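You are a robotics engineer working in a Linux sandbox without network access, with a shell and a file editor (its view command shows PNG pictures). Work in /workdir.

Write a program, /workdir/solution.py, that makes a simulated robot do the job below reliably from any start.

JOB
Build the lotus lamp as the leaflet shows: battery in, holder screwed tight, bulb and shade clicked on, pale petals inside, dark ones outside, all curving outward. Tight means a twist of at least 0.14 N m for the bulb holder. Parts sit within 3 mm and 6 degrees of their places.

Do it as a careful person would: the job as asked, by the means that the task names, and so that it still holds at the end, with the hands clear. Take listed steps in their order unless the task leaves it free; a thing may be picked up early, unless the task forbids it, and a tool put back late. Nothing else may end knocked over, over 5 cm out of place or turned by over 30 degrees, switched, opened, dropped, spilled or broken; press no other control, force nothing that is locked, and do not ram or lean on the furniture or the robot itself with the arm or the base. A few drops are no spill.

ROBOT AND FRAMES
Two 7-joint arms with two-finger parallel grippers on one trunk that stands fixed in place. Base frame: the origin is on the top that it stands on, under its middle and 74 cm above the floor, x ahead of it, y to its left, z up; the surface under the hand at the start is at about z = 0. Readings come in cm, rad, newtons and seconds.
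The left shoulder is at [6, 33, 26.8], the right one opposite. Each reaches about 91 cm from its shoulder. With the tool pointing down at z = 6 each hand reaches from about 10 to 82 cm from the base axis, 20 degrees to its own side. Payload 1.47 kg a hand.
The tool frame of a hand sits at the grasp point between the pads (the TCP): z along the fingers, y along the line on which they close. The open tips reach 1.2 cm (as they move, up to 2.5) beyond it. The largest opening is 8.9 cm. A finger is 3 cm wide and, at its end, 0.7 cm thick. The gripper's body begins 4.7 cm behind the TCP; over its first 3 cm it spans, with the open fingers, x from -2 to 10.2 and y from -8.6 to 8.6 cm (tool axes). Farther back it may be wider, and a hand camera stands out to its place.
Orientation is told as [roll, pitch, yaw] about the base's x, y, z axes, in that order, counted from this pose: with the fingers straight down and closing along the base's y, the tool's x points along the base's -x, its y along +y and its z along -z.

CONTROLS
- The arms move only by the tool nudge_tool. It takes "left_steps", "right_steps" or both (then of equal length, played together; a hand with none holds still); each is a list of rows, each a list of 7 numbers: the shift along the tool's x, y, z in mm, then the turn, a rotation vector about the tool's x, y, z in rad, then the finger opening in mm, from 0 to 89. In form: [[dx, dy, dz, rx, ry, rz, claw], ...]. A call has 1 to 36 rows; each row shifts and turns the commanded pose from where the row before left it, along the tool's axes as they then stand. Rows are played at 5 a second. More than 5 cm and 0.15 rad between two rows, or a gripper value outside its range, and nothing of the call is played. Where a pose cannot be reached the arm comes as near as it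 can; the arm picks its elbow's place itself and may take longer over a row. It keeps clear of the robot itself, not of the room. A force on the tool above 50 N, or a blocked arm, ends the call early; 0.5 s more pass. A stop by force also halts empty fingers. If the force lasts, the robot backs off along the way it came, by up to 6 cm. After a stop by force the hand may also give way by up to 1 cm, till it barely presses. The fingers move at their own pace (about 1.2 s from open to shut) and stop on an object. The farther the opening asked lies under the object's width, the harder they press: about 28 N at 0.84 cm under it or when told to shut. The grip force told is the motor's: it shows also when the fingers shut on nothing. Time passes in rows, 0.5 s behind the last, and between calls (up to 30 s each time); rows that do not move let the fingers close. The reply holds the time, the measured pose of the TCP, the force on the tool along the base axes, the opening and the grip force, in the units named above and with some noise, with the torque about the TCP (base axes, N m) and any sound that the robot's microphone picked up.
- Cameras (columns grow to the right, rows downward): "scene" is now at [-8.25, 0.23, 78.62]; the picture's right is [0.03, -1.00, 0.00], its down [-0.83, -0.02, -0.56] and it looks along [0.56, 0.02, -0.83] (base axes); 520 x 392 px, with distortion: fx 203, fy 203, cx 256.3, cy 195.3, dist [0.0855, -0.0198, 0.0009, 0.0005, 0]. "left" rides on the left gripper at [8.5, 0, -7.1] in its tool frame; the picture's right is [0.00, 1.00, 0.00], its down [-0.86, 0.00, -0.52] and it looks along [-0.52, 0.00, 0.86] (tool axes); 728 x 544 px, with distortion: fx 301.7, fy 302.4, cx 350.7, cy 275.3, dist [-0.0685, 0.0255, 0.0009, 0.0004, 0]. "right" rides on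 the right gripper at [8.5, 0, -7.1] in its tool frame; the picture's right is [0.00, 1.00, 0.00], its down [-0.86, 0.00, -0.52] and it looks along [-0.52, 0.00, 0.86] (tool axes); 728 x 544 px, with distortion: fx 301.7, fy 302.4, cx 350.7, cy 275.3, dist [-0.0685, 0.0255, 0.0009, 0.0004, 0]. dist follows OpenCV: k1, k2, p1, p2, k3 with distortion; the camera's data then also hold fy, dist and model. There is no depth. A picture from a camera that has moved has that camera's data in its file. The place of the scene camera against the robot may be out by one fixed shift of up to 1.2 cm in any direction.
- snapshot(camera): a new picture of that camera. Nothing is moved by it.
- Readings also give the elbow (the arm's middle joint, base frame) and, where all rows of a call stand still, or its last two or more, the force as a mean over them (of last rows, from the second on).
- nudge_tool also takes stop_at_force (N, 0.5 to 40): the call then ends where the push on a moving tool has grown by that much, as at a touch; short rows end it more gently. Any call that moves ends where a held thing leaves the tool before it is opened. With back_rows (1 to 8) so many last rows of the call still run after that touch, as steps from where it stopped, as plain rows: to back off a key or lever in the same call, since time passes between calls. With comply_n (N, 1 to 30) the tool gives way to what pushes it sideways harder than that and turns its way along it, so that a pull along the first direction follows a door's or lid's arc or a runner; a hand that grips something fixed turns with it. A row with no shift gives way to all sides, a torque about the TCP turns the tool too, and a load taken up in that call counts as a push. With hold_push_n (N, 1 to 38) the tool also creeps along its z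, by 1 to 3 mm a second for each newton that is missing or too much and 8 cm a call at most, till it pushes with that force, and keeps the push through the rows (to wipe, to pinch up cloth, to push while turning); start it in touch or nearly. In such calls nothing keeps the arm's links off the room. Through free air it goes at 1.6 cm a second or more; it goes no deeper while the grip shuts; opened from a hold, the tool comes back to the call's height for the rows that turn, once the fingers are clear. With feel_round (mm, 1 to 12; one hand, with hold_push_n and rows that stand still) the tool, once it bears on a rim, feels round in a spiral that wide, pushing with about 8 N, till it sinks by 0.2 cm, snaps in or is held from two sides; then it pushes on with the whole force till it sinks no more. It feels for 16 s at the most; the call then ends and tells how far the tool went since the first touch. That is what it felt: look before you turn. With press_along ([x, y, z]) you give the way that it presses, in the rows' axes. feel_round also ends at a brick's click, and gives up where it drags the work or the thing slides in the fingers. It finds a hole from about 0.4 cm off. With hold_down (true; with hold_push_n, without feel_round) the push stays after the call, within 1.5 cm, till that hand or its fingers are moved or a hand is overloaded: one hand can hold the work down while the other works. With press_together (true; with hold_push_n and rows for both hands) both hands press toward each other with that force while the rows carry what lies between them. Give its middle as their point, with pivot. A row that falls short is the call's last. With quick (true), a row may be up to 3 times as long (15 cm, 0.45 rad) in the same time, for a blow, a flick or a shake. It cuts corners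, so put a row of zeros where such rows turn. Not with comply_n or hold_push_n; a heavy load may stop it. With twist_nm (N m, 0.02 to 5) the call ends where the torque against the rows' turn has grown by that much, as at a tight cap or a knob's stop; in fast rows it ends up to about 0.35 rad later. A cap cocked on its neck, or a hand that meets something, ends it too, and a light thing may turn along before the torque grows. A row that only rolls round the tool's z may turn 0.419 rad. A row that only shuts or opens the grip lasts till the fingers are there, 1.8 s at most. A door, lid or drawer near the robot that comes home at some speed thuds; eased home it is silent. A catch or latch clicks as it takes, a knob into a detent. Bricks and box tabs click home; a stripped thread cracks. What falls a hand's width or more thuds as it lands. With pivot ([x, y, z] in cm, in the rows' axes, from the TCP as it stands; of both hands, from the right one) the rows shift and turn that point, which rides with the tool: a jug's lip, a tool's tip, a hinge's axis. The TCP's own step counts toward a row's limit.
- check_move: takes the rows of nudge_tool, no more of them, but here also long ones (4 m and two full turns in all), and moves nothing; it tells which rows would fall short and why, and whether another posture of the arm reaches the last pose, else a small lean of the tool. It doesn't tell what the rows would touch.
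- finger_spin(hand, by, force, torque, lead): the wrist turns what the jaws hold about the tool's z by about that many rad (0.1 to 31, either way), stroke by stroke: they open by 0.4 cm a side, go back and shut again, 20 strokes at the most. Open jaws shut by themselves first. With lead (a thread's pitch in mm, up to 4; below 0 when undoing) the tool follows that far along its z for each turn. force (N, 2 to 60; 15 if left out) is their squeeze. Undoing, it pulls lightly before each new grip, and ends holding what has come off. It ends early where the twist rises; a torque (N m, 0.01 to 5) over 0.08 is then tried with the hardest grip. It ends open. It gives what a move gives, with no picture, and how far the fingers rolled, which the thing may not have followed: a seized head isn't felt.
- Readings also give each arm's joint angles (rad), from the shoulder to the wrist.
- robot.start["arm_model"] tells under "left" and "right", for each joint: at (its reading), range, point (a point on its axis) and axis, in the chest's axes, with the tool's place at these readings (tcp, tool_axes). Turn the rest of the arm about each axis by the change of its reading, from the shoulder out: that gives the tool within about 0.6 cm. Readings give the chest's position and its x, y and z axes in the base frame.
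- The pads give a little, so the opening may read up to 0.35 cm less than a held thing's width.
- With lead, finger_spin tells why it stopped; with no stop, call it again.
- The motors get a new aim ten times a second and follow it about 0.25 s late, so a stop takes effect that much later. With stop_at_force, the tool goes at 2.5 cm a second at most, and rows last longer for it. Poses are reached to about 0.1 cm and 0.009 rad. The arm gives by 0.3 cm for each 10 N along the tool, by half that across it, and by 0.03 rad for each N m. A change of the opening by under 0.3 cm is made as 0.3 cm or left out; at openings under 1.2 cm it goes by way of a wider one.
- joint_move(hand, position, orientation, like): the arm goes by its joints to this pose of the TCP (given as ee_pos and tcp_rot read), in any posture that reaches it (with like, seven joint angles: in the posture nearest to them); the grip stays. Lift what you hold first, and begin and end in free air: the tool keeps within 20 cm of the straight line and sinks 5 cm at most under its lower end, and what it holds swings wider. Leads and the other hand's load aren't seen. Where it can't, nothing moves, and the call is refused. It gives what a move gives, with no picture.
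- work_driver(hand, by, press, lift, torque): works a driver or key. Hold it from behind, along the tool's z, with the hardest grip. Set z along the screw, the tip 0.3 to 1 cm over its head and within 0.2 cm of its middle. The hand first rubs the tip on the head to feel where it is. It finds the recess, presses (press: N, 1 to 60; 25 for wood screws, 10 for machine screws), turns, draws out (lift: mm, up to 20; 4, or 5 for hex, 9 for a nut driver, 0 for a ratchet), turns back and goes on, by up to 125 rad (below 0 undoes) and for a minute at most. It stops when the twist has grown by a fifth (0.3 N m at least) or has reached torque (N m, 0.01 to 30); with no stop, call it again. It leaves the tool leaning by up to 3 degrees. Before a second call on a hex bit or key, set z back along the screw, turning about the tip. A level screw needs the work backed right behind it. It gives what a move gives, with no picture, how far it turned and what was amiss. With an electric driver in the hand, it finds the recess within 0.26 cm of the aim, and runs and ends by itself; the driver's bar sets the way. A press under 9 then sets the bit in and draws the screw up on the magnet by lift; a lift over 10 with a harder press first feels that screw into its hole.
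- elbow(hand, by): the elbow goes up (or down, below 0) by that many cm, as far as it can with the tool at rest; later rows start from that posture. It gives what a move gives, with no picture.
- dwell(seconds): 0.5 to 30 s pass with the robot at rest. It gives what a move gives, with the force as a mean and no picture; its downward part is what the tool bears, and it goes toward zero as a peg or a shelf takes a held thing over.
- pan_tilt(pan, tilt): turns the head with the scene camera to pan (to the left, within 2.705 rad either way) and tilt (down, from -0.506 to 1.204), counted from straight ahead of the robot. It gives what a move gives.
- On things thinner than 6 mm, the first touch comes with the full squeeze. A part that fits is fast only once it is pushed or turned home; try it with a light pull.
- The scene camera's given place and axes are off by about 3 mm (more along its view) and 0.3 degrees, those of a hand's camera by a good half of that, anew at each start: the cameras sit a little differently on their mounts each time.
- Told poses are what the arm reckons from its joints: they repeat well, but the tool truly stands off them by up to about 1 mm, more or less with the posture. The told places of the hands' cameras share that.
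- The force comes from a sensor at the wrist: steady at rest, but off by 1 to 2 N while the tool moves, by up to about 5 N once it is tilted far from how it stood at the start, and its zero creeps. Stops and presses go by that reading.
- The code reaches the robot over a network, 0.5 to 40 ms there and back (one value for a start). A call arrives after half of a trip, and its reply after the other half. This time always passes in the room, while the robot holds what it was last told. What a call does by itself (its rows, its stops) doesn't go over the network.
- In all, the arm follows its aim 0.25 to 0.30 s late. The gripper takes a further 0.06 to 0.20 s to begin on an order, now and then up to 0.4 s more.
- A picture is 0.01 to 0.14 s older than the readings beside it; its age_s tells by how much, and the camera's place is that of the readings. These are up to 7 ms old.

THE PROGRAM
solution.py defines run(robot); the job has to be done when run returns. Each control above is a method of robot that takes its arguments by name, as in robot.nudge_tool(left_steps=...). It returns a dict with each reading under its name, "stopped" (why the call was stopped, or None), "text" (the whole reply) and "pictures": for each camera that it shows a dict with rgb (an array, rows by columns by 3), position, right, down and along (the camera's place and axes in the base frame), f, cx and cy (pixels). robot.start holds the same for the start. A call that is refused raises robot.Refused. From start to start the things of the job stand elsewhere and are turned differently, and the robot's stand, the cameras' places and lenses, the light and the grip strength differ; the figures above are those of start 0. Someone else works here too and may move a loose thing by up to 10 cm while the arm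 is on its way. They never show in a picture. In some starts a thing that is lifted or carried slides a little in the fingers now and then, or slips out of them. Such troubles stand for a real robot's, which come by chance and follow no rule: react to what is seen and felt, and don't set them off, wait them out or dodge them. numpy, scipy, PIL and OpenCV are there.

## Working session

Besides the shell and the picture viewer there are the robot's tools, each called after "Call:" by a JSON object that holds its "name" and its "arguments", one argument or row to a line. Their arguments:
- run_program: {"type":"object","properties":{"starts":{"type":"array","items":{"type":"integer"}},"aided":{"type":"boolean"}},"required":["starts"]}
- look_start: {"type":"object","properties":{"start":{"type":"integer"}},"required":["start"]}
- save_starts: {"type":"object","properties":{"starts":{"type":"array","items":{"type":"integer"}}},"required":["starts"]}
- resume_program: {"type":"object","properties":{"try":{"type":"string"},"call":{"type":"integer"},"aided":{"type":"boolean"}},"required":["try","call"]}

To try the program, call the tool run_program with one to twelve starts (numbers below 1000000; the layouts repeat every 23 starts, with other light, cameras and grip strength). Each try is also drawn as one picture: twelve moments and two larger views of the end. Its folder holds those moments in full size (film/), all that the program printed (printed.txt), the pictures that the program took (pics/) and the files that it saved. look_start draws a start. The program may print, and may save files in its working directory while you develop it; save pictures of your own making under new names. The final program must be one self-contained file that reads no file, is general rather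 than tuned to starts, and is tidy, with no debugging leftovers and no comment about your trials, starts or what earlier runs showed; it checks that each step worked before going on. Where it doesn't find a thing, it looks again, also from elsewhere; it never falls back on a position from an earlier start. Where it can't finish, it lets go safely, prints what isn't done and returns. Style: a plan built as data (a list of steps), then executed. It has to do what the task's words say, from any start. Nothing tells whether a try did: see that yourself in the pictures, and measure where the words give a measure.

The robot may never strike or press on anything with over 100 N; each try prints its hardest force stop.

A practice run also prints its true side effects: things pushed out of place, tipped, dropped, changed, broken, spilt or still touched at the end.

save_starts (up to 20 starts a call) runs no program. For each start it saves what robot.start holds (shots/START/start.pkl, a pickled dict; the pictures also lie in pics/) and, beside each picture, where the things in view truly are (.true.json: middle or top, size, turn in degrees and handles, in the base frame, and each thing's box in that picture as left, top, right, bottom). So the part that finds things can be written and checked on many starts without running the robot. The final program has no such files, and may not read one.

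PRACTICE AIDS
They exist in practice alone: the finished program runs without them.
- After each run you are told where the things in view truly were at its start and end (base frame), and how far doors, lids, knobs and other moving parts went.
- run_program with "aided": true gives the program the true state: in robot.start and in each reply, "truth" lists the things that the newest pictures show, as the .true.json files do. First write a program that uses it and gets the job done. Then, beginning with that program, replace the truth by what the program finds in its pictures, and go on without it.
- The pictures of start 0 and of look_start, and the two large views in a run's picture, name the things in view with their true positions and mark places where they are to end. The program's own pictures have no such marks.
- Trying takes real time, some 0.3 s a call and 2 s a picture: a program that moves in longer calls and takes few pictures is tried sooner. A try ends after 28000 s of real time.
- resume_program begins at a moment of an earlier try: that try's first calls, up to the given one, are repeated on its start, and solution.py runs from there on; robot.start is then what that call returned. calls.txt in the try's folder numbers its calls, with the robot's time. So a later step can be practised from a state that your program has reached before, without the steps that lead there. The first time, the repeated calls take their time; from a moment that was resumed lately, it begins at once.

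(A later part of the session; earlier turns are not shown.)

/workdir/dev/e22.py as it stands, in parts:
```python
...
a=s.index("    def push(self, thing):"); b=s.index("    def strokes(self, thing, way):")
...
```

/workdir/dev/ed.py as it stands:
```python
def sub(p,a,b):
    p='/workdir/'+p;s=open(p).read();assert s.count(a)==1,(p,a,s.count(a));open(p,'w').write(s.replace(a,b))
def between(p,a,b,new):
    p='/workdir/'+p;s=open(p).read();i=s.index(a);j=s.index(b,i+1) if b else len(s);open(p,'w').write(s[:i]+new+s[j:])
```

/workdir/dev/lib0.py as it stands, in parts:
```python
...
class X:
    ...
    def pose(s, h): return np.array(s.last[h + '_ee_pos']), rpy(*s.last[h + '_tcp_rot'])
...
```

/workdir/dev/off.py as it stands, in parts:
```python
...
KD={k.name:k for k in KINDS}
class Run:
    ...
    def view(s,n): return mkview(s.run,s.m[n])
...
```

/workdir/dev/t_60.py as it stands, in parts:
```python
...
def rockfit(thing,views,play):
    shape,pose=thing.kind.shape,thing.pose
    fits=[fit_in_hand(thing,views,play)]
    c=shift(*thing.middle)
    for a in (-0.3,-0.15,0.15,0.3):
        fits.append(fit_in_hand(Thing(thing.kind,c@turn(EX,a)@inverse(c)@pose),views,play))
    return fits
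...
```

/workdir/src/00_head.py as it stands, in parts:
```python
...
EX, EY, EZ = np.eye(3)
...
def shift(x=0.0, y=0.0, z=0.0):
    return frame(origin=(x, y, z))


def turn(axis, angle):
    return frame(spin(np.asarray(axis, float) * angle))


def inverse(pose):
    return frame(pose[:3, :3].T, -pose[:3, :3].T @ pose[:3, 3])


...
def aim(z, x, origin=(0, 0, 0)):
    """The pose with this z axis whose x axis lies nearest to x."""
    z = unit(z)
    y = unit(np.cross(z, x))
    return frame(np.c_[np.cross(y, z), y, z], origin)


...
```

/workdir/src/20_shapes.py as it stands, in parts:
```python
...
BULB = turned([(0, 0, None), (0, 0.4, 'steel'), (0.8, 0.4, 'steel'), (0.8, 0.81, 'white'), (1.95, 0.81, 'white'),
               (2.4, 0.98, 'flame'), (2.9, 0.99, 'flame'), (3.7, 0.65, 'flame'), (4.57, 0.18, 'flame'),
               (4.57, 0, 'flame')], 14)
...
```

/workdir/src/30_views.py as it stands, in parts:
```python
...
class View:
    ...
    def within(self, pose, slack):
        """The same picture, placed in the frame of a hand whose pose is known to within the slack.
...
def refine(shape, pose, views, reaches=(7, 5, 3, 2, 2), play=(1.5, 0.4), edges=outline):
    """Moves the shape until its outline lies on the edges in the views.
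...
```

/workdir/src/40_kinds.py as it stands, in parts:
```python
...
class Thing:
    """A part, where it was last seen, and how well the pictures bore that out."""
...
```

```bash
cd /workdir && cat src/45_find.py
```

```text
# ---------------------------------------------------------------------------- finding parts

CHANNELS = NAMES + ['vein', 'bright']


class Volume:
    """For each small cell of a block of space, how much it looks like each material in the views."""

    CELL = 0.34

    def __init__(self, views, board, low, high):
        self.board = board
        self.low, self.size = np.r_[low, 0], np.r_[np.ceil(np.subtract(high, low) / self.CELL), 23].astype(int)
        total = np.zeros((*self.size, len(CHANNELS) + 1), np.float32)
        for view in views:
            maps = self.maps(view)
            first, last = (np.clip((view.place[:2] + span - low) / self.CELL, 0, self.size[:2]).astype(int)
                           for span in (-27, 27))
            if (last > first).all():
                cells = np.stack(np.mgrid[first[0]:last[0], first[1]:last[1], :1], -1)[:, :, 0] * self.CELL + self.low
                weight = np.float32(np.linalg.norm(cells - view.place, axis=-1, keepdims=True) / 30) ** -4
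                for k in range(self.size[2]):
                    pixels = view.project(cells + k * self.CELL * EZ)
                    values = np.concatenate([sample(part, pixels) for part in maps], -1)
                    total[first[0]:last[0], first[1]:last[1], k] += weight * values
        self.cells = np.zeros((*self.size, len(CHANNELS)), np.uint8)
        for k in range(self.size[2]):
            self.cells[:, :, k] = 255 * total[:, :, k, :-1] / np.maximum(total[:, :, k, -1:], 60)

    @staticmethod
    def maps(view):
        """The view's likeness to each channel, and where it is free, in stacks of at most four."""
        colours = view.colours()
        purple = cv2.GaussianBlur(colours[..., 0], (0, 0), 0.8)
        size = int(1.4 * view.lens[0, 0] / max(view.place[2], 12)) | 1
        filled = cv2.morphologyEx(purple, cv2.MORPH_CLOSE, cv2.getStructuringElement(cv2.MORPH_ELLIPSE, (size, size)))
        vein = np.clip(2.5 * (filled - purple) / np.maximum(filled, 0.3) - 0.15, 0, 1) * (filled > 0.35) * (purple > -0.05)
        light = cv2.GaussianBlur(colours[..., 2], (0, 0), 1.5)
        light -= cv2.morphologyEx(light, cv2.MORPH_OPEN, np.ones((4 * size + 1,) * 2))
        bright = likeness(colours, 'steel') * np.clip(6 * light - 0.3, 0, 1)
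        layers = [likeness(colours, name) for name in NAMES] + [vein, bright, np.ones_like(vein)]
        layers = [np.uint8(255 * layer * view.free) for layer in layers]
        return [np.dstack(layers[i:i + 4]) for i in range(0, len(layers), 4)]

    def score(self, pattern, axes, origins):
        """How well the pattern fits, for turns and places that broadcast against each other."""
        offsets = (axes @ pattern.points.T).swapaxes(-1, -2)
        index = np.float32((origins - self.low) / self.CELL + 0.5)[..., None, :] + np.float32(offsets / self.CELL)
        index = np.clip(index.astype(np.int32), 0, self.size - 1)
        return self.cells[index[..., 0], index[..., 1], index[..., 2], pattern.channels] @ pattern.weights / 255


class Pattern:
    """What a kind of part looks like in a volume when it rests in a certain way.

    Each group is a channel, a weight and points in the part's frame.
    """

    def __init__(self, kind, axes, centre, groups, tilts):
        self.kind, self.rest, self.tilts = kind, frame(axes) @ shift(*-centre), tilts
        self.points = carry(self.rest, np.concatenate([points for *_, points in groups]))
        self.channels = np.concatenate([[CHANNELS.index(name)] * len(points) for name, _, points in groups])
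        self.weights = np.float32(np.concatenate([[weight / len(points)] * len(points) for _, weight, points in groups]))
        self.height = -carry(self.rest, kind.shape.points)[:, 2].min()
        self.yaws = np.arange(0, 6.28, 0.175) if any(tilts) else np.zeros(1)

    def seeds(self, volume, count, heights):
        """The best distinct poses on a coarse grid, at these heights, or else on the board or the table."""
        key = ndimage.maximum_filter(volume.cells[..., self.channels[0]].max(2), 5 - 4 * self.kind.is_petal)
        spots = 2 * volume.CELL * np.argwhere(key[::2, ::2, None] > 90) + volume.low
        spots = spots[~in_leaflet(carry(inverse(volume.board), spots), 0.6)]
        if not len(spots):
            return []
        heights = heights or [floor_height(carry(inverse(volume.board), spots)).clip(0)[:, None]]
        origins = np.concatenate([spots + (self.height + z) * EZ for z in heights])
        turns = spin(self.yaws[:, None] * EZ)
        scores = np.array([volume.score(self, axes, origins) for axes in turns])
        poses = []
        while len(poses) < count and scores.max() > 0.3:
            i, j = np.unravel_index(scores.argmax(), scores.shape)
            poses.append(frame(turns[i], origins[j]))
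            near = np.linalg.norm((origins - origins[j])[:, :2], axis=1) < 2.2
            scores[np.ix_(np.cos(self.yaws - self.yaws[i]) > 0.8, near)] = 0
        return poses

    def climb(self, volume, pose, chance, rise):
        """Improves a seed by drawing poses about it and moving toward the best of them."""
        spread = np.array([0.35, 0.35, rise, *self.tilts, 0.09 * any(self.tilts)])
        mean, sigma = np.zeros(6), spread
        for _ in range(9):
            draws = mean + sigma * chance.standard_normal((160, 6))
            scores = volume.score(self, pose[:3, :3] @ spin(draws[:, 3:]), pose[:3, 3] + draws[:, :3])
            best = np.argsort(-scores)[:20]
            mean, sigma = draws[best].mean(0), 0.45 * sigma + 0.6 * draws[best].std(0)
        pose = frame(pose[:3, :3] @ spin(mean[3:]), pose[:3, 3] + mean[:3])
        return Thing(self.kind, pose @ self.rest, float(scores[best].mean()))


def petal_patterns(kind):
    shape = kind.shape

    def blade(shares, across, beyond=0.0):
        widths = shape.half_width * np.interp(shares, shape.STATIONS, shape.WIDTHS)
        return [shape.section(share)[:3, 3] + x * (width + beyond) * EX for share, width in zip(shares, widths) for x in across]

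    sides = blade(np.linspace(0.06, 0.9, 11), (-0.8, 0.8)) + blade(np.linspace(0.15, 0.75, 5), (-0.5, 0.5))
    groups = [(shape.material, 0.7, sides + blade([0.96], [0])),
              (shape.material, -0.45, blade(np.linspace(0.06, 1, 11), (-1, 1), 0.4) + blade([1.06], [0])),
              ('vein', 0.5, blade(np.linspace(0.4, 0.8, 9), [0])), ('vein', -0.3, sides[22:]),
              ('tab', 0.4, lattice((-0.5, 0.5, 2), (0, 0, 1), (0.3, 2.1, 4))),
              ('tab', -0.25, np.r_[lattice((-1.25, 1.25, 2), (0, 0, 1), (0.2, 1.8, 3)), [(0, 0, -0.5)]])]
    chord = shape.section(1)[:3, 3]
    return [Pattern(kind, spin(np.pi / 2 * EY) @ aim(chord, side * EY)[:3, :3].T, shape.section(0.45)[:3, 3], groups, (0.2, 0.1))
            for side in (-1, 1)]


def round_patterns(kind, key):
    """Patterns of a round part that lies, stands or stands on its head; key is its most telling material."""
    shape, patterns = kind.shape, []
    for tilt in (np.pi / 2,) if shape is BULB else (np.pi / 2, 0, np.pi):
        axes = spin(tilt * EY)
        up = shape.normals @ axes[2]
        rim = (np.abs(up) < 0.25) & (np.linalg.norm(shape.normals, axis=1) > 0.5)
        groups = []
        for name in [key] + [name for name in NAMES if name != key]:
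            faces, weight = (shape.materials == NAMES.index(name)) & (up > -0.05), 0.8 if name == key else 0.4
            if (up[faces] > 0.05).any() or name == key:
                channel = 'bright' if name == 'white' else name
                groups.append((channel, weight, shape.centres[faces] - 0.1 * shape.normals[faces]))
                groups.append((channel, -0.7 * weight, (shape.centres + 0.7 * shape.normals)[rim]))
        patterns.append(Pattern(kind, axes, shape.middle, groups, (0, 0.06 * np.sin(tilt).round())))
    return patterns


PATTERNS = (petal_patterns(PALE_KIND) + petal_patterns(DARK_KIND) + round_patterns(BATTERY_KIND, 'blue')
            + round_patterns(HOLDER_KIND, 'black') + round_patterns(BULB_KIND, 'flame') + round_patterns(SHADE_KIND, 'white'))


def best_views(views, thing, count=4):
    """The nearest views that show the thing."""
    points = thing.points[::5]
    shown = [np.mean(sample(view.free, view.project(points))) for view in views]
    order = np.argsort([np.linalg.norm(view.place - thing.middle) / (share + 1e-3) for view, share in zip(views, shown)])
    return [views[i] for i in order if shown[i] > 0.3][:count]


def filled(thing, views):
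    """The share of the thing that the views show, and how much of that has its materials' colours."""
    fits, area = [np.zeros(5)], 1
    for view in views:
        image = paint(view, thing.kind.shape, thing.pose)[0][::2, ::2]
        rows, columns = np.nonzero(image * view.free[::2, ::2])
        fits.append(likeness(view.colours(2.0 * np.c_[columns, rows]), image[rows, columns] - 1))
        area += np.count_nonzero(image)
    fits = np.concatenate(fits)
    return len(fits) / area, float(fits.mean())


def settle(thing, views, reaches=(7, 5, 3, 2, 2), play=(1.5, 0.4)):
    """The thing, moved onto its outline in the views."""
    place, tilt, roll = play[0], play[1], play[1]
    if not thing.kind.is_petal:
        tilt, roll = 0.02 if abs(thing.pose[2, 2]) > 0.98 else tilt, 0.01
    return Thing(thing.kind, *refine(thing.kind.shape, thing.pose, views, reaches, (place, place, place, tilt, tilt, roll)))


def fit_in_hand(thing, views, play):
    """The thing, moved onto its outline in views that are placed in the tool frame.

    Round parts stay midway between the pads, and all but the bulging bulb stay parallel to them.
    """
    shape, pose, roll, (place, tilt) = thing.kind.shape, thing.pose, 0.0, play
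    play = (place, place, place, tilt, tilt, tilt)
    if not thing.kind.is_petal:
        rocks = shape is BULB
        along = pose[:3, 2] * (1, rocks, 1)
        pose = aim(along, np.cross(EY, along), thing.middle * (1, 0, 1)) @ shift(*-shape.middle)
        play, roll = (place, 0.02, place, tilt if rocks else 0.005, tilt, 0.005), yaw_of(inverse(pose) @ thing.pose)
    fits = [Thing(thing.kind, *refine(shape, pose, views, (12, 8, 5, 3, 2, 2) if place > 0.2 else (4, 3, 2), play))]
    pads, across = shift(z=1.6), pose[:3, 0] * np.sign(pose[1, 0])
    if thing.kind.is_petal and 0.7 < across[1] < 0.99:
        squared = pads @ frame(spin(np.cross(across, EY))) @ inverse(pads) @ pose
        fits.append(Thing(thing.kind, *refine(shape, squared, views, (12, 8, 5, 3, 2, 2), play)))
    best = foremost(fits, 0.03)
    if best.support < 0.5 and place > 0.2 and (shape is not BULB or len(views) > 1):
        slips = [pads @ turn(EY, angle) @ inverse(pads) for angle in (-0.5, -0.3, -0.15, 0.15, 0.3, 0.5)]
        slips += [shift(x, 0, z) for x, z in ((0.9, 0), (-0.9, 0), (0, 0.9), (0, -0.9))]
        bulge = shift(*carry(pose, shape.middle))
        slips += [bulge @ turn(EX, angle) @ inverse(bulge) for angle in (-0.3, -0.15, 0.15, 0.3) if shape is BULB]
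        slid = [Thing(thing.kind, *refine(shape, slip @ pose, views, (14, 8, 5, 3, 2, 2), play)) for slip in slips]
        best = foremost([best] + slid, 0.1)
    return Thing(thing.kind, best.pose @ turn(EZ, roll), best.support)


def overlap(a, b):
    """The share of a that lies under or over b, and by how much b is higher there."""
    ours, theirs = a.points, b.points
    gap, nearest = cKDTree(theirs[:, :2]).query(ours[:, :2], distance_upper_bound=0.4)
    near = np.isfinite(gap)
    return near.mean(), np.mean(theirs[nearest[near], 2] - ours[near, 2]) if near.any() else 0.0


def covering(thing, others):
    """The things that lie on this one."""
    pairs = [(other, *overlap(thing, other)) for other in others
             if other is not thing and np.linalg.norm((other.middle - thing.middle)[:2]) < 13]
    return [other for other, share, rise in pairs if share > 0.02 and 0 < rise < 4]


def standing_petals(views, board):
    """The petals that stand in the stands."""
    found = []
    for stand, kind, angle in itertools.product(STANDS, (PALE_KIND, DARK_KIND), (0, np.pi)):
        thing = Thing(kind, board @ stand @ turn(EZ, angle) @ shift(z=-1.95))
        near = best_views(views, thing, 5)
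        if len(near) > 1 and filled(thing, near)[1] > 0.62:
            fit = settle(thing, near, (5, 3, 2, 2), (0.2, 0.06))
            if fit.support > 0.42 and filled(fit, near)[1] > 0.7:
                found.append(fit)
    return found


def in_leaflet(points, margin):
    """Which of the points, in the board's frame, are behind the leaflet's face or within the margin before it."""
    x, y, z = points.T
    return (x + 15.2 + 0.577 * z < margin) & (np.abs(y) < 20 + margin)


def plausible(thing, board):
    """Whether the thing rests above the table and the board, and not in the leaflet."""
    points = carry(inverse(board), thing.points)
    floor = floor_height(points)
    sunk = (points[:, 2] < np.minimum(floor, 0) - 0.7).any() or np.mean(points[:, 2] < floor - 0.6) > 0.06
    hidden = in_leaflet(points, -0.8)
    return not sunk and hidden.mean() <= 0.35 * thing.kind.is_petal and points[hidden, 2].max(initial=0) < 3.5


def raised(thing, board):
    """The thing, lifted by the little that a fit has sunk it into the floor."""
    points = carry(inverse(board), thing.points)
    floor = np.min([floor_height(points + 0.4 * heading(angle)) for angle in np.arange(4) * np.pi / 2], 0)
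    return Thing(thing.kind, shift(z=np.clip((floor - points[:, 2]).max(), 0, 0.3)) @ thing.pose, thing.support)


def alike(a, b):
    """Whether two things are guesses at the same part."""
    parallel = not a.kind.is_petal or abs(a.pose[:3, 2] @ b.pose[:3, 2]) > 0.7
    return a.kind is b.kind and parallel and np.linalg.norm(a.middle - b.middle) < 2


def turned_over(thing):
    """The pose that the thing is easily mistaken for: a petal on its other face, a round part end for end."""
    shape = thing.kind.shape
    centre, axis = (shape.skin.mean(0), shape.section(1)[:3, 3] - 0.8 * EZ) if thing.kind.is_petal else (shape.middle, EX)
    return Thing(thing.kind, thing.pose @ shift(*centre) @ turn(unit(axis), np.pi) @ shift(*-centre), thing.support)


def print_upright(view, pose):
    """How clearly the "3.7 V" on a battery in this pose reads upright; below zero if it stands on its head."""
    angle, z = np.meshgrid(np.radians(np.arange(0, 480, 2)), np.linspace(2.5, 0.9, 30))
    outward = np.stack([np.cos(angle), np.sin(angle), 0 * angle], -1)
    band = carry(pose, 1.52 * outward + z[..., None] * EZ)
    shown = np.sum(unit(view.place - band) * (outward @ pose[:3, :3].T), -1) > 0.3
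    shown &= view.sees(band.reshape(-1, 3)).reshape(shown.shape)
    red = np.log(sample(view.rgb, view.project(band))[..., 0] + np.float32(15))
    ink = shown * np.clip(2 * (red - cv2.morphologyEx(red, cv2.MORPH_OPEN, np.ones((7, 7)))) - 0.2, 0, 1)
    ink = np.maximum(ink - np.median(ink, 0), 0)
    strokes = [[(2, 2), (6, 1), (10, 3), (9, 7), (5, 8), (10, 10), (10, 13), (6, 15), (2, 14)], [(15, 14), (15, 15)],
               [(20, 1), (30, 1), (24, 15)], [(36, 1), (42, 15), (48, 1)]]
    text = cv2.polylines(np.zeros((17, 51), np.float32), [np.int32(stroke) for stroke in strokes], False, 1, 2)
    up, down = (cv2.matchTemplate(ink, turned_text, cv2.TM_CCORR).max() for turned_text in (text, text[::-1, ::-1].copy()))
    return (up - down) / text.sum()


def strongest(things):
    return max(things, key=lambda thing: thing.support)


def foremost(fits, margin):
    """The first of the fits, unless another is better by the margin."""
    return strongest(fits) if strongest(fits).support > fits[0].support + margin else fits[0]


def credit(thing, board):
    """How far a fit is to be believed; a round part most likely lies or stands level on the board or the table."""
    points = carry(inverse(board), thing.points)
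    level = not 0.17 < abs(thing.pose[2, 2]) < 0.985 and abs((points[:, 2] - floor_height(points)).min()) < 0.35
    return thing.support + 0.07 * (level and not thing.kind.is_petal) if plausible(thing, board) else 0.0


def jog(fit, views, board):
    """The best fit of a round part that is found by laying this one every way, then by pushing and tilting it."""
    def best_of(poses):
        fits = [settle(Thing(fit.kind, pose), views, (12, 8, 5, 3, 2, 2)) for pose in poses]
        return max(fits, key=lambda thing: credit(thing, board))

    centre, lowest = shift(*fit.kind.shape.middle), fit.points[:, 2].min()
    ground = lowest if lowest > SOCKET_TOP else floor_height(carry(inverse(board), [fit.middle])).clip(0)[0]
    leans = [shift()] + [turn(heading(angle), 0.33) for angle in np.arange(4) * np.pi / 2]
    rests = [shift(*fit.middle[:2], ground + pattern.height) @ way @ pattern.rest for pattern in PATTERNS if pattern.kind is fit.kind
             for way in ([turn(EZ, yaw) for yaw in pattern.yaws[::4]] if any(pattern.tilts) else leans)]
    pushes = [shift(z=z) @ turn(EX, angle) for z in (-1.8, -0.9, 0, 0.9, 1.8) for angle in (0, np.pi)] + leans[1:]
    fit = best_of([fit.pose] + rests)
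    for _ in range(2):
        fit = best_of([fit.pose @ centre @ push @ inverse(centre) for push in pushes])
    return fit


def confirm(guesses, views, board):
    """The best fit from these guesses at one part; None if the views don't bear it out."""
    near, kind = best_views(views, guesses[0]), guesses[0].kind
    fits = [settle(guess, near) for guess in guesses if len(near) > 1 and np.all(np.greater(filled(guess, near), (0.25, 0.4)))]
    if not fits:
        return None
    if kind.is_petal:
        fits.append(settle(turned_over(strongest(fits)), near, (12, 8, 5, 3, 2, 2)))
    else:
        fits = [jog(fit, near, board) for fit in sorted(fits, key=lambda thing: -thing.support)[:2]]
    fit = settle(max(fits, key=lambda thing: credit(thing, board)), near, (5, 3, 2))
    good = credit(fit, board) > (0.42 if kind.is_petal else 0.3) and filled(fit, near)[1] > (0.58 if kind.is_petal else 0.5)
    return raised(turned_over(fit) if kind is BATTERY_KIND and fit.pose[2, 2] < -0.85 else fit, board) if good else None


def guess(kind, volume, least):
    """Poses in which the volume looks like a part of this kind, best first."""
    chance = np.random.default_rng(0)
    searches = [(12, (0.2, 0.9, 1.7, 2.6))] if kind.is_petal else [(5, ()), (3, (1.7, 2.6, 3.5))]
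    guesses = [pattern.climb(volume, seed, chance, 0.5 if heights else 0.03) for pattern in PATTERNS if pattern.kind is kind
               for count, heights in searches for seed in pattern.seeds(volume, count, heights)]
    return sorted((thing for thing in guesses if thing.support > least), key=lambda thing: -thing.support)


def detect(views, board, corners, lacking, fitted, known):
    """The loose parts that the views show between two corners; lacking tells which kinds are short, given those found.

    The known parts are tried as guesses too. Parts that others cover are found, or at least suspected, in a second round.
    """
    views = [view.behind([thing for thing in fitted if thing.kind.shape not in (BATTERY, HOLDER)]) for view in views]
    found = standing_petals(views, board)
    views = [view.behind(found) for view in views]
    for least in (0.9, 0.3):
        kinds = [kind for kind in KINDS[::-1] if kind in lacking(found) or kind.is_petal and least > 0.5]
        volume = kinds and Volume(views, board, *corners)
        for kind in kinds:
            guesses = guess(kind, volume, least if kind.is_petal else 0.3) + [thing for thing in known if thing.kind is kind]
            guesses, fits = [thing for thing in guesses if plausible(thing, board)], []
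            suspects = [thing for thing in guesses if least < 0.5 < thing.support and covering(thing, found)][:1]
            while guesses:
                rivals = [thing for thing in guesses if alike(thing, guesses[0])]
                guesses = [thing for thing in guesses if thing not in rivals]
                fit = confirm([thing for i, thing in enumerate(rivals) if i < (3 if kind.is_petal else 7) or thing in known], views, board)
                if fit and kind.is_petal:
                    views = [view.behind([fit]) for view in views]
                fits += [fit] if fit else []
            found += fits if kind.is_petal else sorted(fits, key=lambda thing: -credit(thing, board))[:1] or suspects
    return found
```

```bash
cd /workdir/dev && cat > t_61.py <<'EOF'
from off import *
for run,n in (('047_start705',229),('045_start245',254),('046_start482',177),('047_start700',222)):
    R=Run(run);ts=[t for t in R.things if t['tag']=='hand' and n in t['views']];t=ts[-1];T=t['tool']
    vs=[R.view(k) for k in t['views']];vs=[v.within(T,0.04 if v.cam==t['arm'] else 0.12) for v in vs]
    th=Thing(KD['bulb'],ts[0]['before']);pose=th.pose
    along=pose[:3,2];pose=aim(along,np.cross(EY,along),th.middle*(1,0,1))@shift(*-BULB.middle);c=shift(*th.middle*(1,0,1))
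    print(run,pose[:3,3])
    for reach in ((14,8,5,3,2,2),(8,5,3,2,2),(5,3,2,2)):
        out=[refine(BULB,c@turn(EX,a)@inverse(c)@pose,vs,reach,(.5,.02,.5,.15,.15,.005)) for a in (-.4,-.3,-.2,-.1,0,.1,.2,.3)]
        print('  ',reach[0],' '.join('%.2f(%.2f,%.2f)'%(s,p[0,3],p[1,3]) for p,s in out))
EOF
python t_61.py
```

```text
047_start705 [ 0.08 -0.01  4.36]
   14 0.40(-0.24,0.15) 0.39(-0.24,0.12) 0.39(-0.28,0.08) 0.40(-0.20,0.06) 0.41(-0.28,0.04) 0.41(-0.17,0.03) 0.35(-0.11,-0.21) 0.34(-0.20,-0.22)
   8 0.33(-0.04,0.69) 0.36(0.01,0.55) 0.41(-0.29,0.13) 0.39(-0.27,0.06) 0.40(-0.14,0.04) 0.36(-0.03,-0.15) 0.38(-0.04,-0.25) 0.39(-0.12,-0.28)
   5 0.29(0.10,0.81) 0.37(-0.03,0.57) 0.32(-0.17,0.43) 0.42(0.10,0.06) 0.43(0.11,0.04) 0.35(0.01,-0.16) 0.35(-0.03,-0.23) 0.27(0.06,-0.61)
045_start245 [ 0.11 -0.01  4.25]
   14 0.27(0.03,0.61) 0.36(-0.17,0.37) 0.38(-0.27,0.28) 0.39(-0.25,0.14) 0.39(-0.14,0.05) 0.48(-0.20,-0.17) 0.48(-0.14,-0.20) 0.48(-0.16,-0.19)
   8 0.27(0.03,0.60) 0.35(-0.28,0.25) 0.39(-0.31,0.26) 0.41(-0.29,0.19) 0.45(-0.22,-0.12) 0.48(-0.17,-0.16) 0.48(-0.19,-0.17) 0.45(-0.16,-0.22)
   5 0.30(-0.04,0.82) 0.28(0.07,0.58) 0.39(-0.29,0.20) 0.40(-0.27,0.15) 0.46(-0.22,-0.13) 0.47(-0.17,-0.17) 0.46(-0.17,-0.20) 0.33(-0.04,-0.31)
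046_start482 [-0.07 -0.04  4.38]
   14 0.42(-0.06,-0.18) 0.62(-0.16,0.09) 0.63(-0.17,0.06) 0.62(-0.17,0.05) 0.59(-0.18,-0.00) 0.53(-0.05,-0.01) 0.57(-0.05,0.04) 0.60(-0.04,0.05)
   8 0.38(-0.00,0.23) 0.36(0.23,0.33) 0.51(-0.02,0.04) 0.53(-0.04,0.03) 0.50(-0.08,-0.02) 0.49(-0.01,-0.07) 0.45(-0.24,-0.17) 0.35(-0.43,-0.42)
   5 0.29(-0.18,0.91) 0.26(-0.27,0.46) 0.42(0.04,0.15) 0.53(-0.04,0.02) 0.50(-0.07,-0.01) 0.50(-0.03,-0.03) 0.34(-0.23,-0.21) 0.34(-0.23,-0.81)
047_start700 [-0.05 -0.13  4.65]
   14 0.44(-0.17,-0.07) 0.52(-0.14,-0.08) 0.48(-0.15,-0.13) 0.51(-0.15,-0.12) 0.50(-0.21,-0.25) 0.48(-0.16,-0.31) 0.47(-0.13,-0.35) 0.45(-0.18,-0.32)
   8 0.28(-0.05,0.25) 0.48(-0.16,-0.11) 0.48(-0.16,-0.13) 0.50(-0.22,-0.17) 0.50(-0.20,-0.25) 0.48(-0.20,-0.30) 0.47(-0.19,-0.33) 0.49(-0.21,-0.29)
   5 0.31(-0.23,0.80) 0.29(-0.05,0.28) 0.48(-0.16,-0.15) 0.51(-0.21,-0.21) 0.50(-0.20,-0.26) 0.47(-0.16,-0.30) 0.47(-0.20,-0.32) 0.28(-0.09,-0.76)
```

```bash
cd /workdir/dev && cat > e34.py <<'EOF'
from ed import *
F='src/45_find.py'
sub(F,"""        slips += [bulge @ turn(EX, angle) @ inverse(bulge) for angle in (-0.3, -0.15, 0.15, 0.3) if shape is BULB]
""","""        slips += [slip @ bulge @ turn(EX, angle) @ inverse(bulge) for angle in (-0.3, -0.15, 0.15, 0.3) if shape is BULB
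                  for slip in [shift()] + slips]
""")
EOF
python e34.py && sed -e 's/for a in (-0.3,-0.15,0.15,0.3):/for a in ():/' t_60.py > t_62.py && sed -i 's/^mont.*//' t_62.py && time python t_62.py 2>&1 | cut -c1-200 | awk '{print}' | sed -E 's/ best \[[^]]*\]//'
```

```text
044_start1002 [871, 872] off 0.04 sup [0.51] foot0 [-0.11  0.04  4.42] logged [-0.24  0.09  4.35]
044_start125 [456, 457] off 0.11 sup [0.45] foot0 [-0.19  0.    4.2 ] logged [-0.25 -0.    4.21]
045_start231 [225, 227] off 0.08 sup [0.46] foot0 [-0.12  0.07  4.39] logged [-0.12  0.06  4.4 ]
045_start232 [185, 187] off 0.06 sup [0.61] foot0 [-0.01  0.01  4.46] logged [-0.01  0.02  4.43]
045_start233 [194, 196] off 0.15 sup [0.63] foot0 [-0.15  0.02  4.43] logged [-0.17  0.02  4.45]
045_start235 [188, 190] off 0.16 sup [0.53] foot0 [-0.02 -0.05  4.47] logged [-0.   -0.05  4.48]
045_start236 [194, 196] off 0.09 sup [0.45] foot0 [-0.25 -0.07  4.54] logged [-0.26 -0.04  4.59]
045_start239 [198, 200] off 0.19 sup [0.49] foot0 [0.05 0.08 4.46] logged [0.05 0.06 4.46]
045_start240 [237, 239] off 0.05 sup [0.29] foot0 [ 0.16 -0.25  4.16] logged [0.32 0.01 3.97]
045_start241 [195, 197] off 0.07 sup [0.47] foot0 [-0.13 -0.07  4.38] logged [-0.13 -0.07  4.38]
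045_start244 [206, 208] off 0.07 sup [0.56] foot0 [-0.3   0.12  4.34] logged [-0.28  0.14  4.3 ]
045_start245 [252, 254] off 0.48 sup [0.42] foot0 [-0.33 -0.06  4.33] logged [-0.39 -0.05  4.35]
045_start249 [203, 205] off 0.17 sup [0.51] foot0 [0.65 0.24 4.67] logged [0.64 0.24 4.69]
045_start249 [267, 269] off 0.05 sup [0.55] foot0 [ 0.78 -0.07  4.3 ] logged [ 0.77 -0.08  4.31]
045_start250 [282, 284] off 0.10 sup [0.42] foot0 [-0.13  0.01  4.41] logged [-0.12  0.02  4.43]
046_start460 [179, 181] off 0.08 sup [0.57] foot0 [-0.23 -0.19  4.14] logged [-0.22 -0.19  4.13]
046_start461 [231, 233] off 0.05 sup [0.57] foot0 [-0.06  0.02  4.24] logged [-0.06  0.03  4.26]
046_start464 [159, 161] off 0.08 sup [0.53] foot0 [-0.25  0.14  4.39] logged [-0.25  0.14  4.39]
046_start467 [200, 202] off 0.00 sup [0.58] foot0 [-0.1   0.01  4.44] logged [-0.1   0.01  4.44]
046_start468 [223, 225] off 0.14 sup [0.49] foot0 [-0.07  0.01  4.41] logged [ 0.06 -0.01  4.36]
046_start472 [179, 181] off 0.09 sup [0.58] foot0 [-0.12  0.    4.36] logged [-0.13  0.01  4.38]
046_start473 [185, 187] off 0.09 sup [0.47] foot0 [-0.03  0.07  4.36] logged [-0.05  0.04  4.52]
046_start476 [211, 213] off 0.04 sup [0.49] foot0 [-0.05 -0.04  4.37] logged [-0.04 -0.04  4.37]
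046_start477 [181, 183] off 0.11 sup [0.48] foot0 [ 0.01 -0.02  4.51] logged [ 0.02 -0.    4.53]
046_start478 [197, 199] off 0.05 sup [0.64] foot0 [-0.16  0.02  4.46] logged [-0.16  0.02  4.48]
046_start481 [188, 190] off 0.08 sup [0.58] foot0 [-0.14 -0.04  4.38] logged [-0.13 -0.03  4.38]
046_start482 [175, 177] off 0.58 sup [0.58] foot0 [-0.18  0.    4.77] logged [-0.18  0.    4.77]
047_start692 [171, 173] off 0.08 sup [0.66] foot0 [0.07 0.01 4.47] logged [0.06 0.01 4.48]
047_start693 [186, 188] off 0.05 sup [0.57] foot0 [-0.03 -0.05  4.33] logged [-0.   -0.06  4.33]
047_start695 [217, 219] off 0.14 sup [0.66] foot0 [-0.58  0.15  3.59] logged [-0.57  0.15  3.56]
047_start696 [217, 219] off 0.09 sup [0.52] foot0 [ 0.06 -0.07  4.45] logged [ 0.07 -0.06  4.45]
047_start699 [197, 199] off 0.08 sup [0.58] foot0 [-0.34 -0.03  4.5 ] logged [-0.4  -0.02  4.51]
047_start700 [220, 222] off 0.12 sup [0.49] foot0 [-0.16 -0.26  4.82] logged [-0.24 -0.25  4.83]
047_start705 [227, 229] off 0.46 sup [0.55] foot0 [-0.04  0.5   4.24] logged [-0.11  0.05  4.41]
047_start707 [205, 207] off 0.10 sup [0.55] foot0 [0.01 0.06 4.44] logged [-0.01  0.06  4.46]
047_start709 [193, 195] off 0.05 sup [0.57] foot0 [0.03 0.01 4.53] logged [0.03 0.01 4.53]
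047_start710 [188, 190] off 0.09 sup [0.57] foot0 [-0.23 -0.01  4.42] logged [-0.29 -0.03  4.41]
047_start711 [196, 198] off 0.06 sup [0.56] foot0 [-0.09  0.04  4.5 ] logged [-0.07  0.04  4.51]
047_start712 [194, 196] off 0.08 sup [0.59] foot0 [-0.4   0.01  4.49] logged [-0.42  0.02  4.52]
real	0m12.062s
user	0m12.139s
sys	0m0.116s
```

```bash
cd /workdir && grep -E "====|!!!!|RES stock|RES end" runs/044_start1002/log.txt | cut -c1-150 | head -70; ls runs/ | tail -40 | tr '\n' ' '
```

```text
RES stock [43.05  2.07] [1, 1, 1, 1, 8, 8] cpu55 mem252
RES ==== battery in t55.4 n50 cpu55
RES ==== holder screwed tight t141.3 n87 cpu58
RES !!!! Misfit the holder does not come tight at its height 
RES !!!! Misfit the holder does not come tight at its height 
RES !!!! Misfit the holder does not come tight at its height 
RES stock [ 60.07 -33.93] [0, 1, 1, 1, 8, 8] cpu73 mem252
RES !!!! Misfit the holder does not come tight at its height 
RES !!!! Misfit the holder does not come tight at its height 
RES !!!! Misfit the holder does not come tight at its height 
RES stock [ 60.02 -33.92] [0, 1, 1, 1, 8, 8] cpu87 mem252
RES !!!! Changed the holder is not where it was 
RES stock [ 59.83 -33.92] [0, 1, 1, 1, 8, 8] cpu95 mem252
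RES !!!! Misfit the holder does not come tight at its height 
RES !!!! Misfit the holder does not come tight at its height 
RES !!!! Misfit the holder does not come tight at its height 
RES stock [ 60.06 -33.96] [0, 1, 1, 1, 8, 8] cpu108 mem252
RES !!!! Changed the holder is not where it was 
RES stock [ 59.76 -34.01] [0, 1, 1, 1, 8, 8] cpu116 mem252
RES ==== bulb clicked on t2659.2 n848 cpu119
RES ==== shade clicked on t2733.8 n900 cpu123
RES end cpu130 mem252
044_start1002 044_start117 044_start125 044_start139 045_start231 045_start232 045_start233 045_start235 045_start236 045_start239 045_start240 045_start241 045_start244 045_start245 045_start249 045_start250 046_start460 046_start461 046_start464 046_start467 046_start468 046_start472 046_start473 046_start476 046_start477 046_start478 046_start481 046_start482 047_start692 047_start693 047_start695 047_start696 047_start699 047_start700 047_start705 047_start707 047_start709 047_start710 047_start711 047_start712 
```

```bash
cd /workdir && sed -n '/==== holder/,/!!!!/p' runs/044_start1002/log.txt | grep -v -E "best_of|snap |make_out|steady" | sed -E 's/q\[[^]]*\]//' | cut -c1-260 | tail -32; for r in runs/04[5-7]_start*; do echo -n "$(basename $r): "; sed -n '/==== holder/,/==== bulb/p' $r/log.txt | grep -E "tighten|!!!!|touch height" | tr '\n' ' ' | cut -c1-150; echo; done
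```

```text
RES base moved [-0.02  0.01  0.  ] [-0. -0. -0.] 
#146 t279.8 nudge R [43.95, 2.12, 13.84] [0.003, 0.003, -2.321] F[-0.2, 0.1, -0.2] w8.89 g0.0 T0.0  
#147 t281.8 nudge R [43.92, 2.16, 13.94] [0.003, 0.003, -2.321] F[-0.3, 0.1, -0.1] w0.0 g23.2 T0.0  
#148 t286.0 nudge R [43.94, 2.12, 10.5] [0.002, 0.002, -2.321] F[-0.6, -0.3, 1.0] w0.0 g23.4 T0.0 {'stop_at_force': 4} stopped in row 19 (right hand): the force on the tool changed by as much as was asked; the commanded pose now lies on the row's line, as far 
RES   feel short0.93 F[-0.6 -0.3  1. ]
#149 t287.1 nudge R [43.94, 2.12, 10.5] [0.002, 0.002, -2.321] F[-0.5, -0.1, 0.6] w0.0 g22.5 T0.0 {'stop_at_force': 4} stopped in row 3 (right hand): the force on the tool changed by as much as was asked; the commanded pose now lies on the row's line, as far a
RES   feel short0.93 F[-0.5 -0.1  0.6]
#150 t288.1 nudge R [43.95, 2.12, 10.5] [0.002, 0.002, -2.32] F[-0.7, -0.4, 2.6] w0.0 g22.3 T0.01  
#151 t289.1 nudge R [43.96, 2.12, 10.5] [0.002, 0.002, -2.32] F[-2.0, -1.7, 6.4] w0.0 g22.0 T0.02  
RES   bear [-0.01 -0.01  0.93] F[-2.  -1.7  6.4]
#152 t290.3 nudge R [43.94, 2.16, 11.34] [0.003, 0.003, -2.321] F[-0.3, 0.0, -0.2] w0.0 g22.3 T0.0  
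#153 t291.2 nudge R [43.96, 2.12, 15.62] [0.003, 0.003, -2.321] F[-0.3, -0.2, -0.3] w0.0 g22.6 T-0.01  
#154 t293.0 nudge R [43.96, 2.12, 15.68] [0.003, 0.003, -2.321] F[-0.3, -0.2, 0.0] w6.84 g0.1 T-0.02  
RES   touch height0.13 snaps0
RES take_back (np.float64(0.12903564814939372), 'does not come tight at its height')
#155 t297.8 nudge R [43.94, 2.15, 8.03] [0.003, 0.003, -2.321] F[-0.3, 0.2, 0.0] w6.84 g0.1 T0.0 {'stop_at_force': 4} 
RES   feel short0.00 F[-0.3  0.2  0. ]
#156 t366.8 finge R [43.96, 2.07, 8.93] [-0.007, -0.002, 1.0] F[-0.4, -0.2, -0.1] w7.07 g0.2 T0.0 {'by': -30, 'force': 25, 'torque': 0.75, 'lead': np.float64(-2.0)} fingers rolled: -15.882 | strokes: 6
#157 t368.8 nudge R [43.96, 2.06, 8.94] [-0.007, -0.002, 1.0] F[-0.2, -0.1, 0.0] w4.81 g21.8 T-0.02  
RES   squeeze True w4.81/4.80 g21.8
#158 t369.8 nudge R [43.92, 2.0, 8.92] [-0.007, 0.002, 1.0] F[-2.1, -2.1, 0.2] w4.81 g21.9 T0.01 {'stop_at_force': 5} stopped in row 3 (right hand): the force on the tool changed by as much as was asked; the commanded pose now lies on the row's line, as far al
#159 t371.2 nudge R [44.0, 2.12, 8.91] [-0.007, 0.002, 1.0] F[-0.4, 0.0, -0.2] w6.81 g0.1 T0.0  
#160 t372.8 nudge R [44.06, 2.21, 8.03] [-0.002, -0.005, 1.0] F[-0.3, -0.1, 0.0] w6.81 g0.0 T0.0 {'stop_at_force': 4} 
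RES   feel short0.00 F[-0.3 -0.1  0. ]
#161 t391.0 finge R [43.74, 1.75, 8.69] [-0.002, -0.007, 1.0] F[-0.2, 0.0, -0.4] w4.81 g27.2 T0.0 {'by': -30, 'force': 25, 'torque': 0.75, 'lead': np.float64(-2.0)} fingers rolled: -3.142 | strokes: 2 | stopped: it has come off its thread and is still held
#162 t391.8 nudge R [43.73, 1.75, 8.69] [-0.002, -0.005, 1.0] F[-0.1, 0.0, -0.5] w4.81 g27.2 T0.0  
RES   squeeze True w4.81/4.80 g27.2
#163 t393.4 nudge R [43.71, 1.74, 9.7] [-0.002, -0.007, 1.0] F[-0.2, -0.1, -0.3] w4.81 g27.1 T0.0 {'stop_at_force': 5} 
#164 t395.2 nudge R [43.74, 1.73, 13.18] [-0.002, -0.007, 1.0] F[-0.3, -0.1, -0.5] w4.81 g27.0 T-0.01  
#165 t396.9 nudge R [43.92, 2.09, 20.51] [0.0, 0.003, 1.0] F[-0.3, -0.1, -0.3] w4.81 g26.9 T0.0  
holder screwed tight: the holder does not come tight at its height
RES !!!! Misfit the holder does not come tight at its height 
045_start231: RES tighten False RES tighten True RES   touch height0.13 snaps0 

045_start232: RES tighten False RES tighten True RES   touch height0.08 snaps0 

045_start233: RES tighten False RES tighten True RES   touch height0.12 snaps0 

045_start235: RES tighten False RES tighten True RES   touch height0.10 snaps0 

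045_start236: RES tighten False RES tighten True RES   touch height0.04 snaps0 

045_start239: RES tighten False RES tighten True RES   touch height0.10 snaps0 

045_start240: RES tighten False RES tighten True RES   touch height0.08 snaps0 

045_start241: RES tighten False RES tighten True RES   touch height0.01 snaps0 

045_start244: RES tighten False RES tighten True RES   touch height0.15 snaps0 

045_start245: RES tighten False RES tighten True RES   touch height0.03 snaps0 

045_start249: RES tighten False RES tighten True RES   touch height0.07 snaps0 

045_start250: RES !!!! Missing no holder can be grasped  RES !!!! Missing no holder can be grasped  RES !!!! Missing no holder can be grasped  RES !!!! Missing no h

046_start460: RES tighten False RES tighten True RES   touch height0.06 snaps0 

046_start461: RES tighten False RES tighten True RES   touch height0.12 snaps0 

046_start464: RES tighten False RES tighten True RES   touch height0.03 snaps0 

046_start467: RES tighten False RES tighten True RES   touch height0.01 snaps0 

046_start468: RES !!!! Changed the holder seems to have moved  RES tighten False RES tighten True RES   touch height-0.02 snaps0 

046_start472: RES tighten False RES tighten True RES   touch height0.18 snaps0 

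046_start473: RES !!!! Changed the holder seems to have moved  RES tighten False RES tighten True RES   touch height0.10 snaps0 

046_start476: RES tighten False RES tighten True RES   touch height0.19 snaps0 

046_start477: RES tighten False RES tighten True RES   touch height-0.03 snaps0 

046_start478: RES tighten False RES tighten True RES   touch height-0.00 snaps0 

046_start481: RES tighten False RES tighten True RES   touch height0.05 snaps0 

046_start482: RES tighten False RES tighten True RES   touch height0.02 snaps0 

047_start692: RES !!!! Changed the holder seems to have moved  RES tighten False RES tighten True RES   touch height0.07 snaps0 

047_start693: RES tighten False RES tighten True RES   touch height0.04 snaps0 

047_start695: RES tighten False RES tighten True RES   touch height0.05 snaps0 

047_start696: RES tighten False RES tighten True RES   touch height0.07 snaps0 

047_start699: RES tighten False RES tighten True RES   touch height0.08 snaps0 

047_start700: RES tighten False RES tighten True RES   touch height0.09 snaps0 

047_start705: RES tighten False RES tighten True RES   touch height0.08 snaps0 

047_start707: RES tighten False RES tighten True RES   touch height0.08 snaps0 

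047_start709: RES tighten False RES tighten True RES   touch height0.08 snaps0 

047_start710: RES tighten False RES tighten True RES   touch height0.04 snaps0 

047_start711: RES !!!! Changed the holder seems to have moved  RES tighten False RES tighten True RES   touch height0.06 snaps0 

047_start712: RES !!!! Changed the holder seems to have moved  RES tighten False RES tighten True RES   touch height0.05 snaps0 
```

```bash
cd /workdir && ./mk.sh src/*.py && python - <<'EOF'
import ast,re,collections
s=open('solution.py').read();t=ast.parse(s)
names=set()
for n in ast.walk(t):
    if isinstance(n,(ast.FunctionDef,ast.ClassDef)): names.add(n.name)
    if isinstance(n,ast.Assign):
        for x in n.targets:
            for y in ast.walk(x):
                if isinstance(y,ast.Name): names.add(y.id)
                if isinstance(y,ast.Attribute): names.add(y.attr)
for n in sorted(names):
    c=len(re.findall(r'\b'+n+r'\b',s))
    if c<2: print('unused',n)
L=s.split('\n');print(len(L),collections.Counter(len(l)//10*10 for l in L if len(l)>119))
for i,l in enumerate(L):
    if len(l)>130: print(i+1,len(l),l.strip()[:100])
# unused locals / args
for f in ast.walk(t):
    if isinstance(f,ast.FunctionDef):
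        st={n.id for n in ast.walk(f) if isinstance(n,ast.Name) and isinstance(n.ctx,ast.Store)}|{a.arg for a in f.args.args}
        ld={n.id for n in ast.walk(f) if isinstance(n,ast.Name) and isinstance(n.ctx,ast.Load)}
        if st-ld-{'_','self'}: print(f.name,st-ld-{'_','self'})
EOF
python -m pyflakes solution.py 2>&1 | head; cat mk.sh
```

```text
unused angle_between
unused at_height
unused ix_
unused run
unused tuple
2448 Counter({120: 56, 130: 10})
1485 133 rests = [shift(*fit.middle[:2], ground + pattern.height) @ way @ pattern.rest for pattern in PATTERN
1536 139 fit = confirm([thing for i, thing in enumerate(rivals) if i < (3 if kind.is_petal else 7) or thing i
1578 131 others = [] if self.teeters(thing) else covering(thing, self.loose) + list(filter(self.teeters, self
1672 131 return found + [thing for thing in self.loose if not inside(thing) and not any(alike(thing, other) f
1770 133 """Holds the part up, turned by one of the angles, and inspects it: a petal by its face, a round par
2020 133 options = list(itertools.product((12, 0) if head_on else (17, 12), (0.08, 0.25) if head_on else (0.5
python3.13: No module named pyflakes
#!/bin/bash
cd /workdir; cat "$@" > solution.py; python3 -m py_compile solution.py
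```

```bash
cd /workdir && grep -n -E "angle_between|at_height|\.rays\(" src/*.py dev/devlib.py dev/log.py dev/fake.py dev/t_plan.py dev/off.py | cut -c1-140; awk 'length>125 {print FILENAME":"FNR": "$0}' src/*.py
```

```text
src/00_head.py:112:def angle_between(a, b):
src/30_views.py:37:    def at_height(self, pixels, z):
src/30_views.py:38:        rays = self.rays(pixels)
dev/off.py:45:        d=v.rays([uv])[0];M=np.eye(3)-np.outer(d,d);A+=M;b+=M@v.place
src/10_arms.py:222:         """Goes by the joints to this posture; where the robot finds no way, in shorter legs, the shortest of them straight."""
src/10_arms.py:371:         stopped = self.play(self.rows([self.target] * 3), hold_push_n=8, feel_round=4, press_along=(-self.pose[2, :3]).tolist())
src/20_shapes.py:117:     """How far the boxes go along x until they come within the margin of each point in their way, and until they are past it."""
src/45_find.py:104:         return [shape.section(share)[:3, 3] + x * (width + beyond) * EX for share, width in zip(shares, widths) for x in across]
src/45_find.py:113:     return [Pattern(kind, spin(np.pi / 2 * EY) @ aim(chord, side * EY)[:3, :3].T, shape.section(0.45)[:3, 3], groups, (0.2, 0.1))
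src/45_find.py:136:             + round_patterns(HOLDER_KIND, 'black') + round_patterns(BULB_KIND, 'flame') + round_patterns(SHADE_KIND, 'white'))
src/45_find.py:301:     rests = [shift(*fit.middle[:2], ground + pattern.height) @ way @ pattern.rest for pattern in PATTERNS if pattern.kind is fit.kind
src/45_find.py:313:     fits = [settle(guess, near) for guess in guesses if len(near) > 1 and np.all(np.greater(filled(guess, near), (0.25, 0.4)))]
src/45_find.py:352:                 fit = confirm([thing for i, thing in enumerate(rivals) if i < (3 if kind.is_petal else 7) or thing in known], views, board)
src/50_bench.py:23:         return [other for other in self.loose if other is not thing and np.linalg.norm(other.middle - thing.middle) < 14 + gap
src/50_bench.py:35:             others = [] if self.teeters(thing) else covering(thing, self.loose) + list(filter(self.teeters, self.beside(thing, 1)))
src/50_bench.py:129:             return found + [thing for thing in self.loose if not inside(thing) and not any(alike(thing, other) for other in found)]
src/60_hands.py:43:         """Holds the part up, turned by one of the angles, and inspects it: a petal by its face, a round part between the fingers."""
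src/60_hands.py:88:         """Sets aside the loose parts that are in the way; if the last of them fits this place, returns the arm that holds it."""
src/60_hands.py:185:             clear = (pose for pose in poses if box_gaps(hand_boxes(FULL_OPEN), carry(inverse(pose), solids)).min(initial=9) > 1.5)
src/60_hands.py:293:         options = list(itertools.product((12, 0) if head_on else (17, 12), (0.08, 0.25) if head_on else (0.55, 0.8), (0, 0.6, -0.6)))
src/60_hands.py:348:             lengths = [length for length in lengths if sweep(boxes, carry(inverse(pose), self.pushed(thing, length * way).points),
src/60_hands.py:363:         """How good a grasp is to be had on the thing after this move, less for what it runs into; None if it must not be made."""
src/60_hands.py:380:         """Lays the part on a free spot of the board or of the table beside it; with across, where the other hand gets at it."""
src/60_hands.py:425:             swept = np.array([carry(shift(z=up) @ pose @ shift(z=-back), hand[:, :3]) for up in (0, 4, 8) for back in (0, 6)])
src/70_plan.py:103:             paths = [[self.tool_over(arm, seat, height, step.standoff), self.tool_over(arm, seat, 0)] for height, seat in options]
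```

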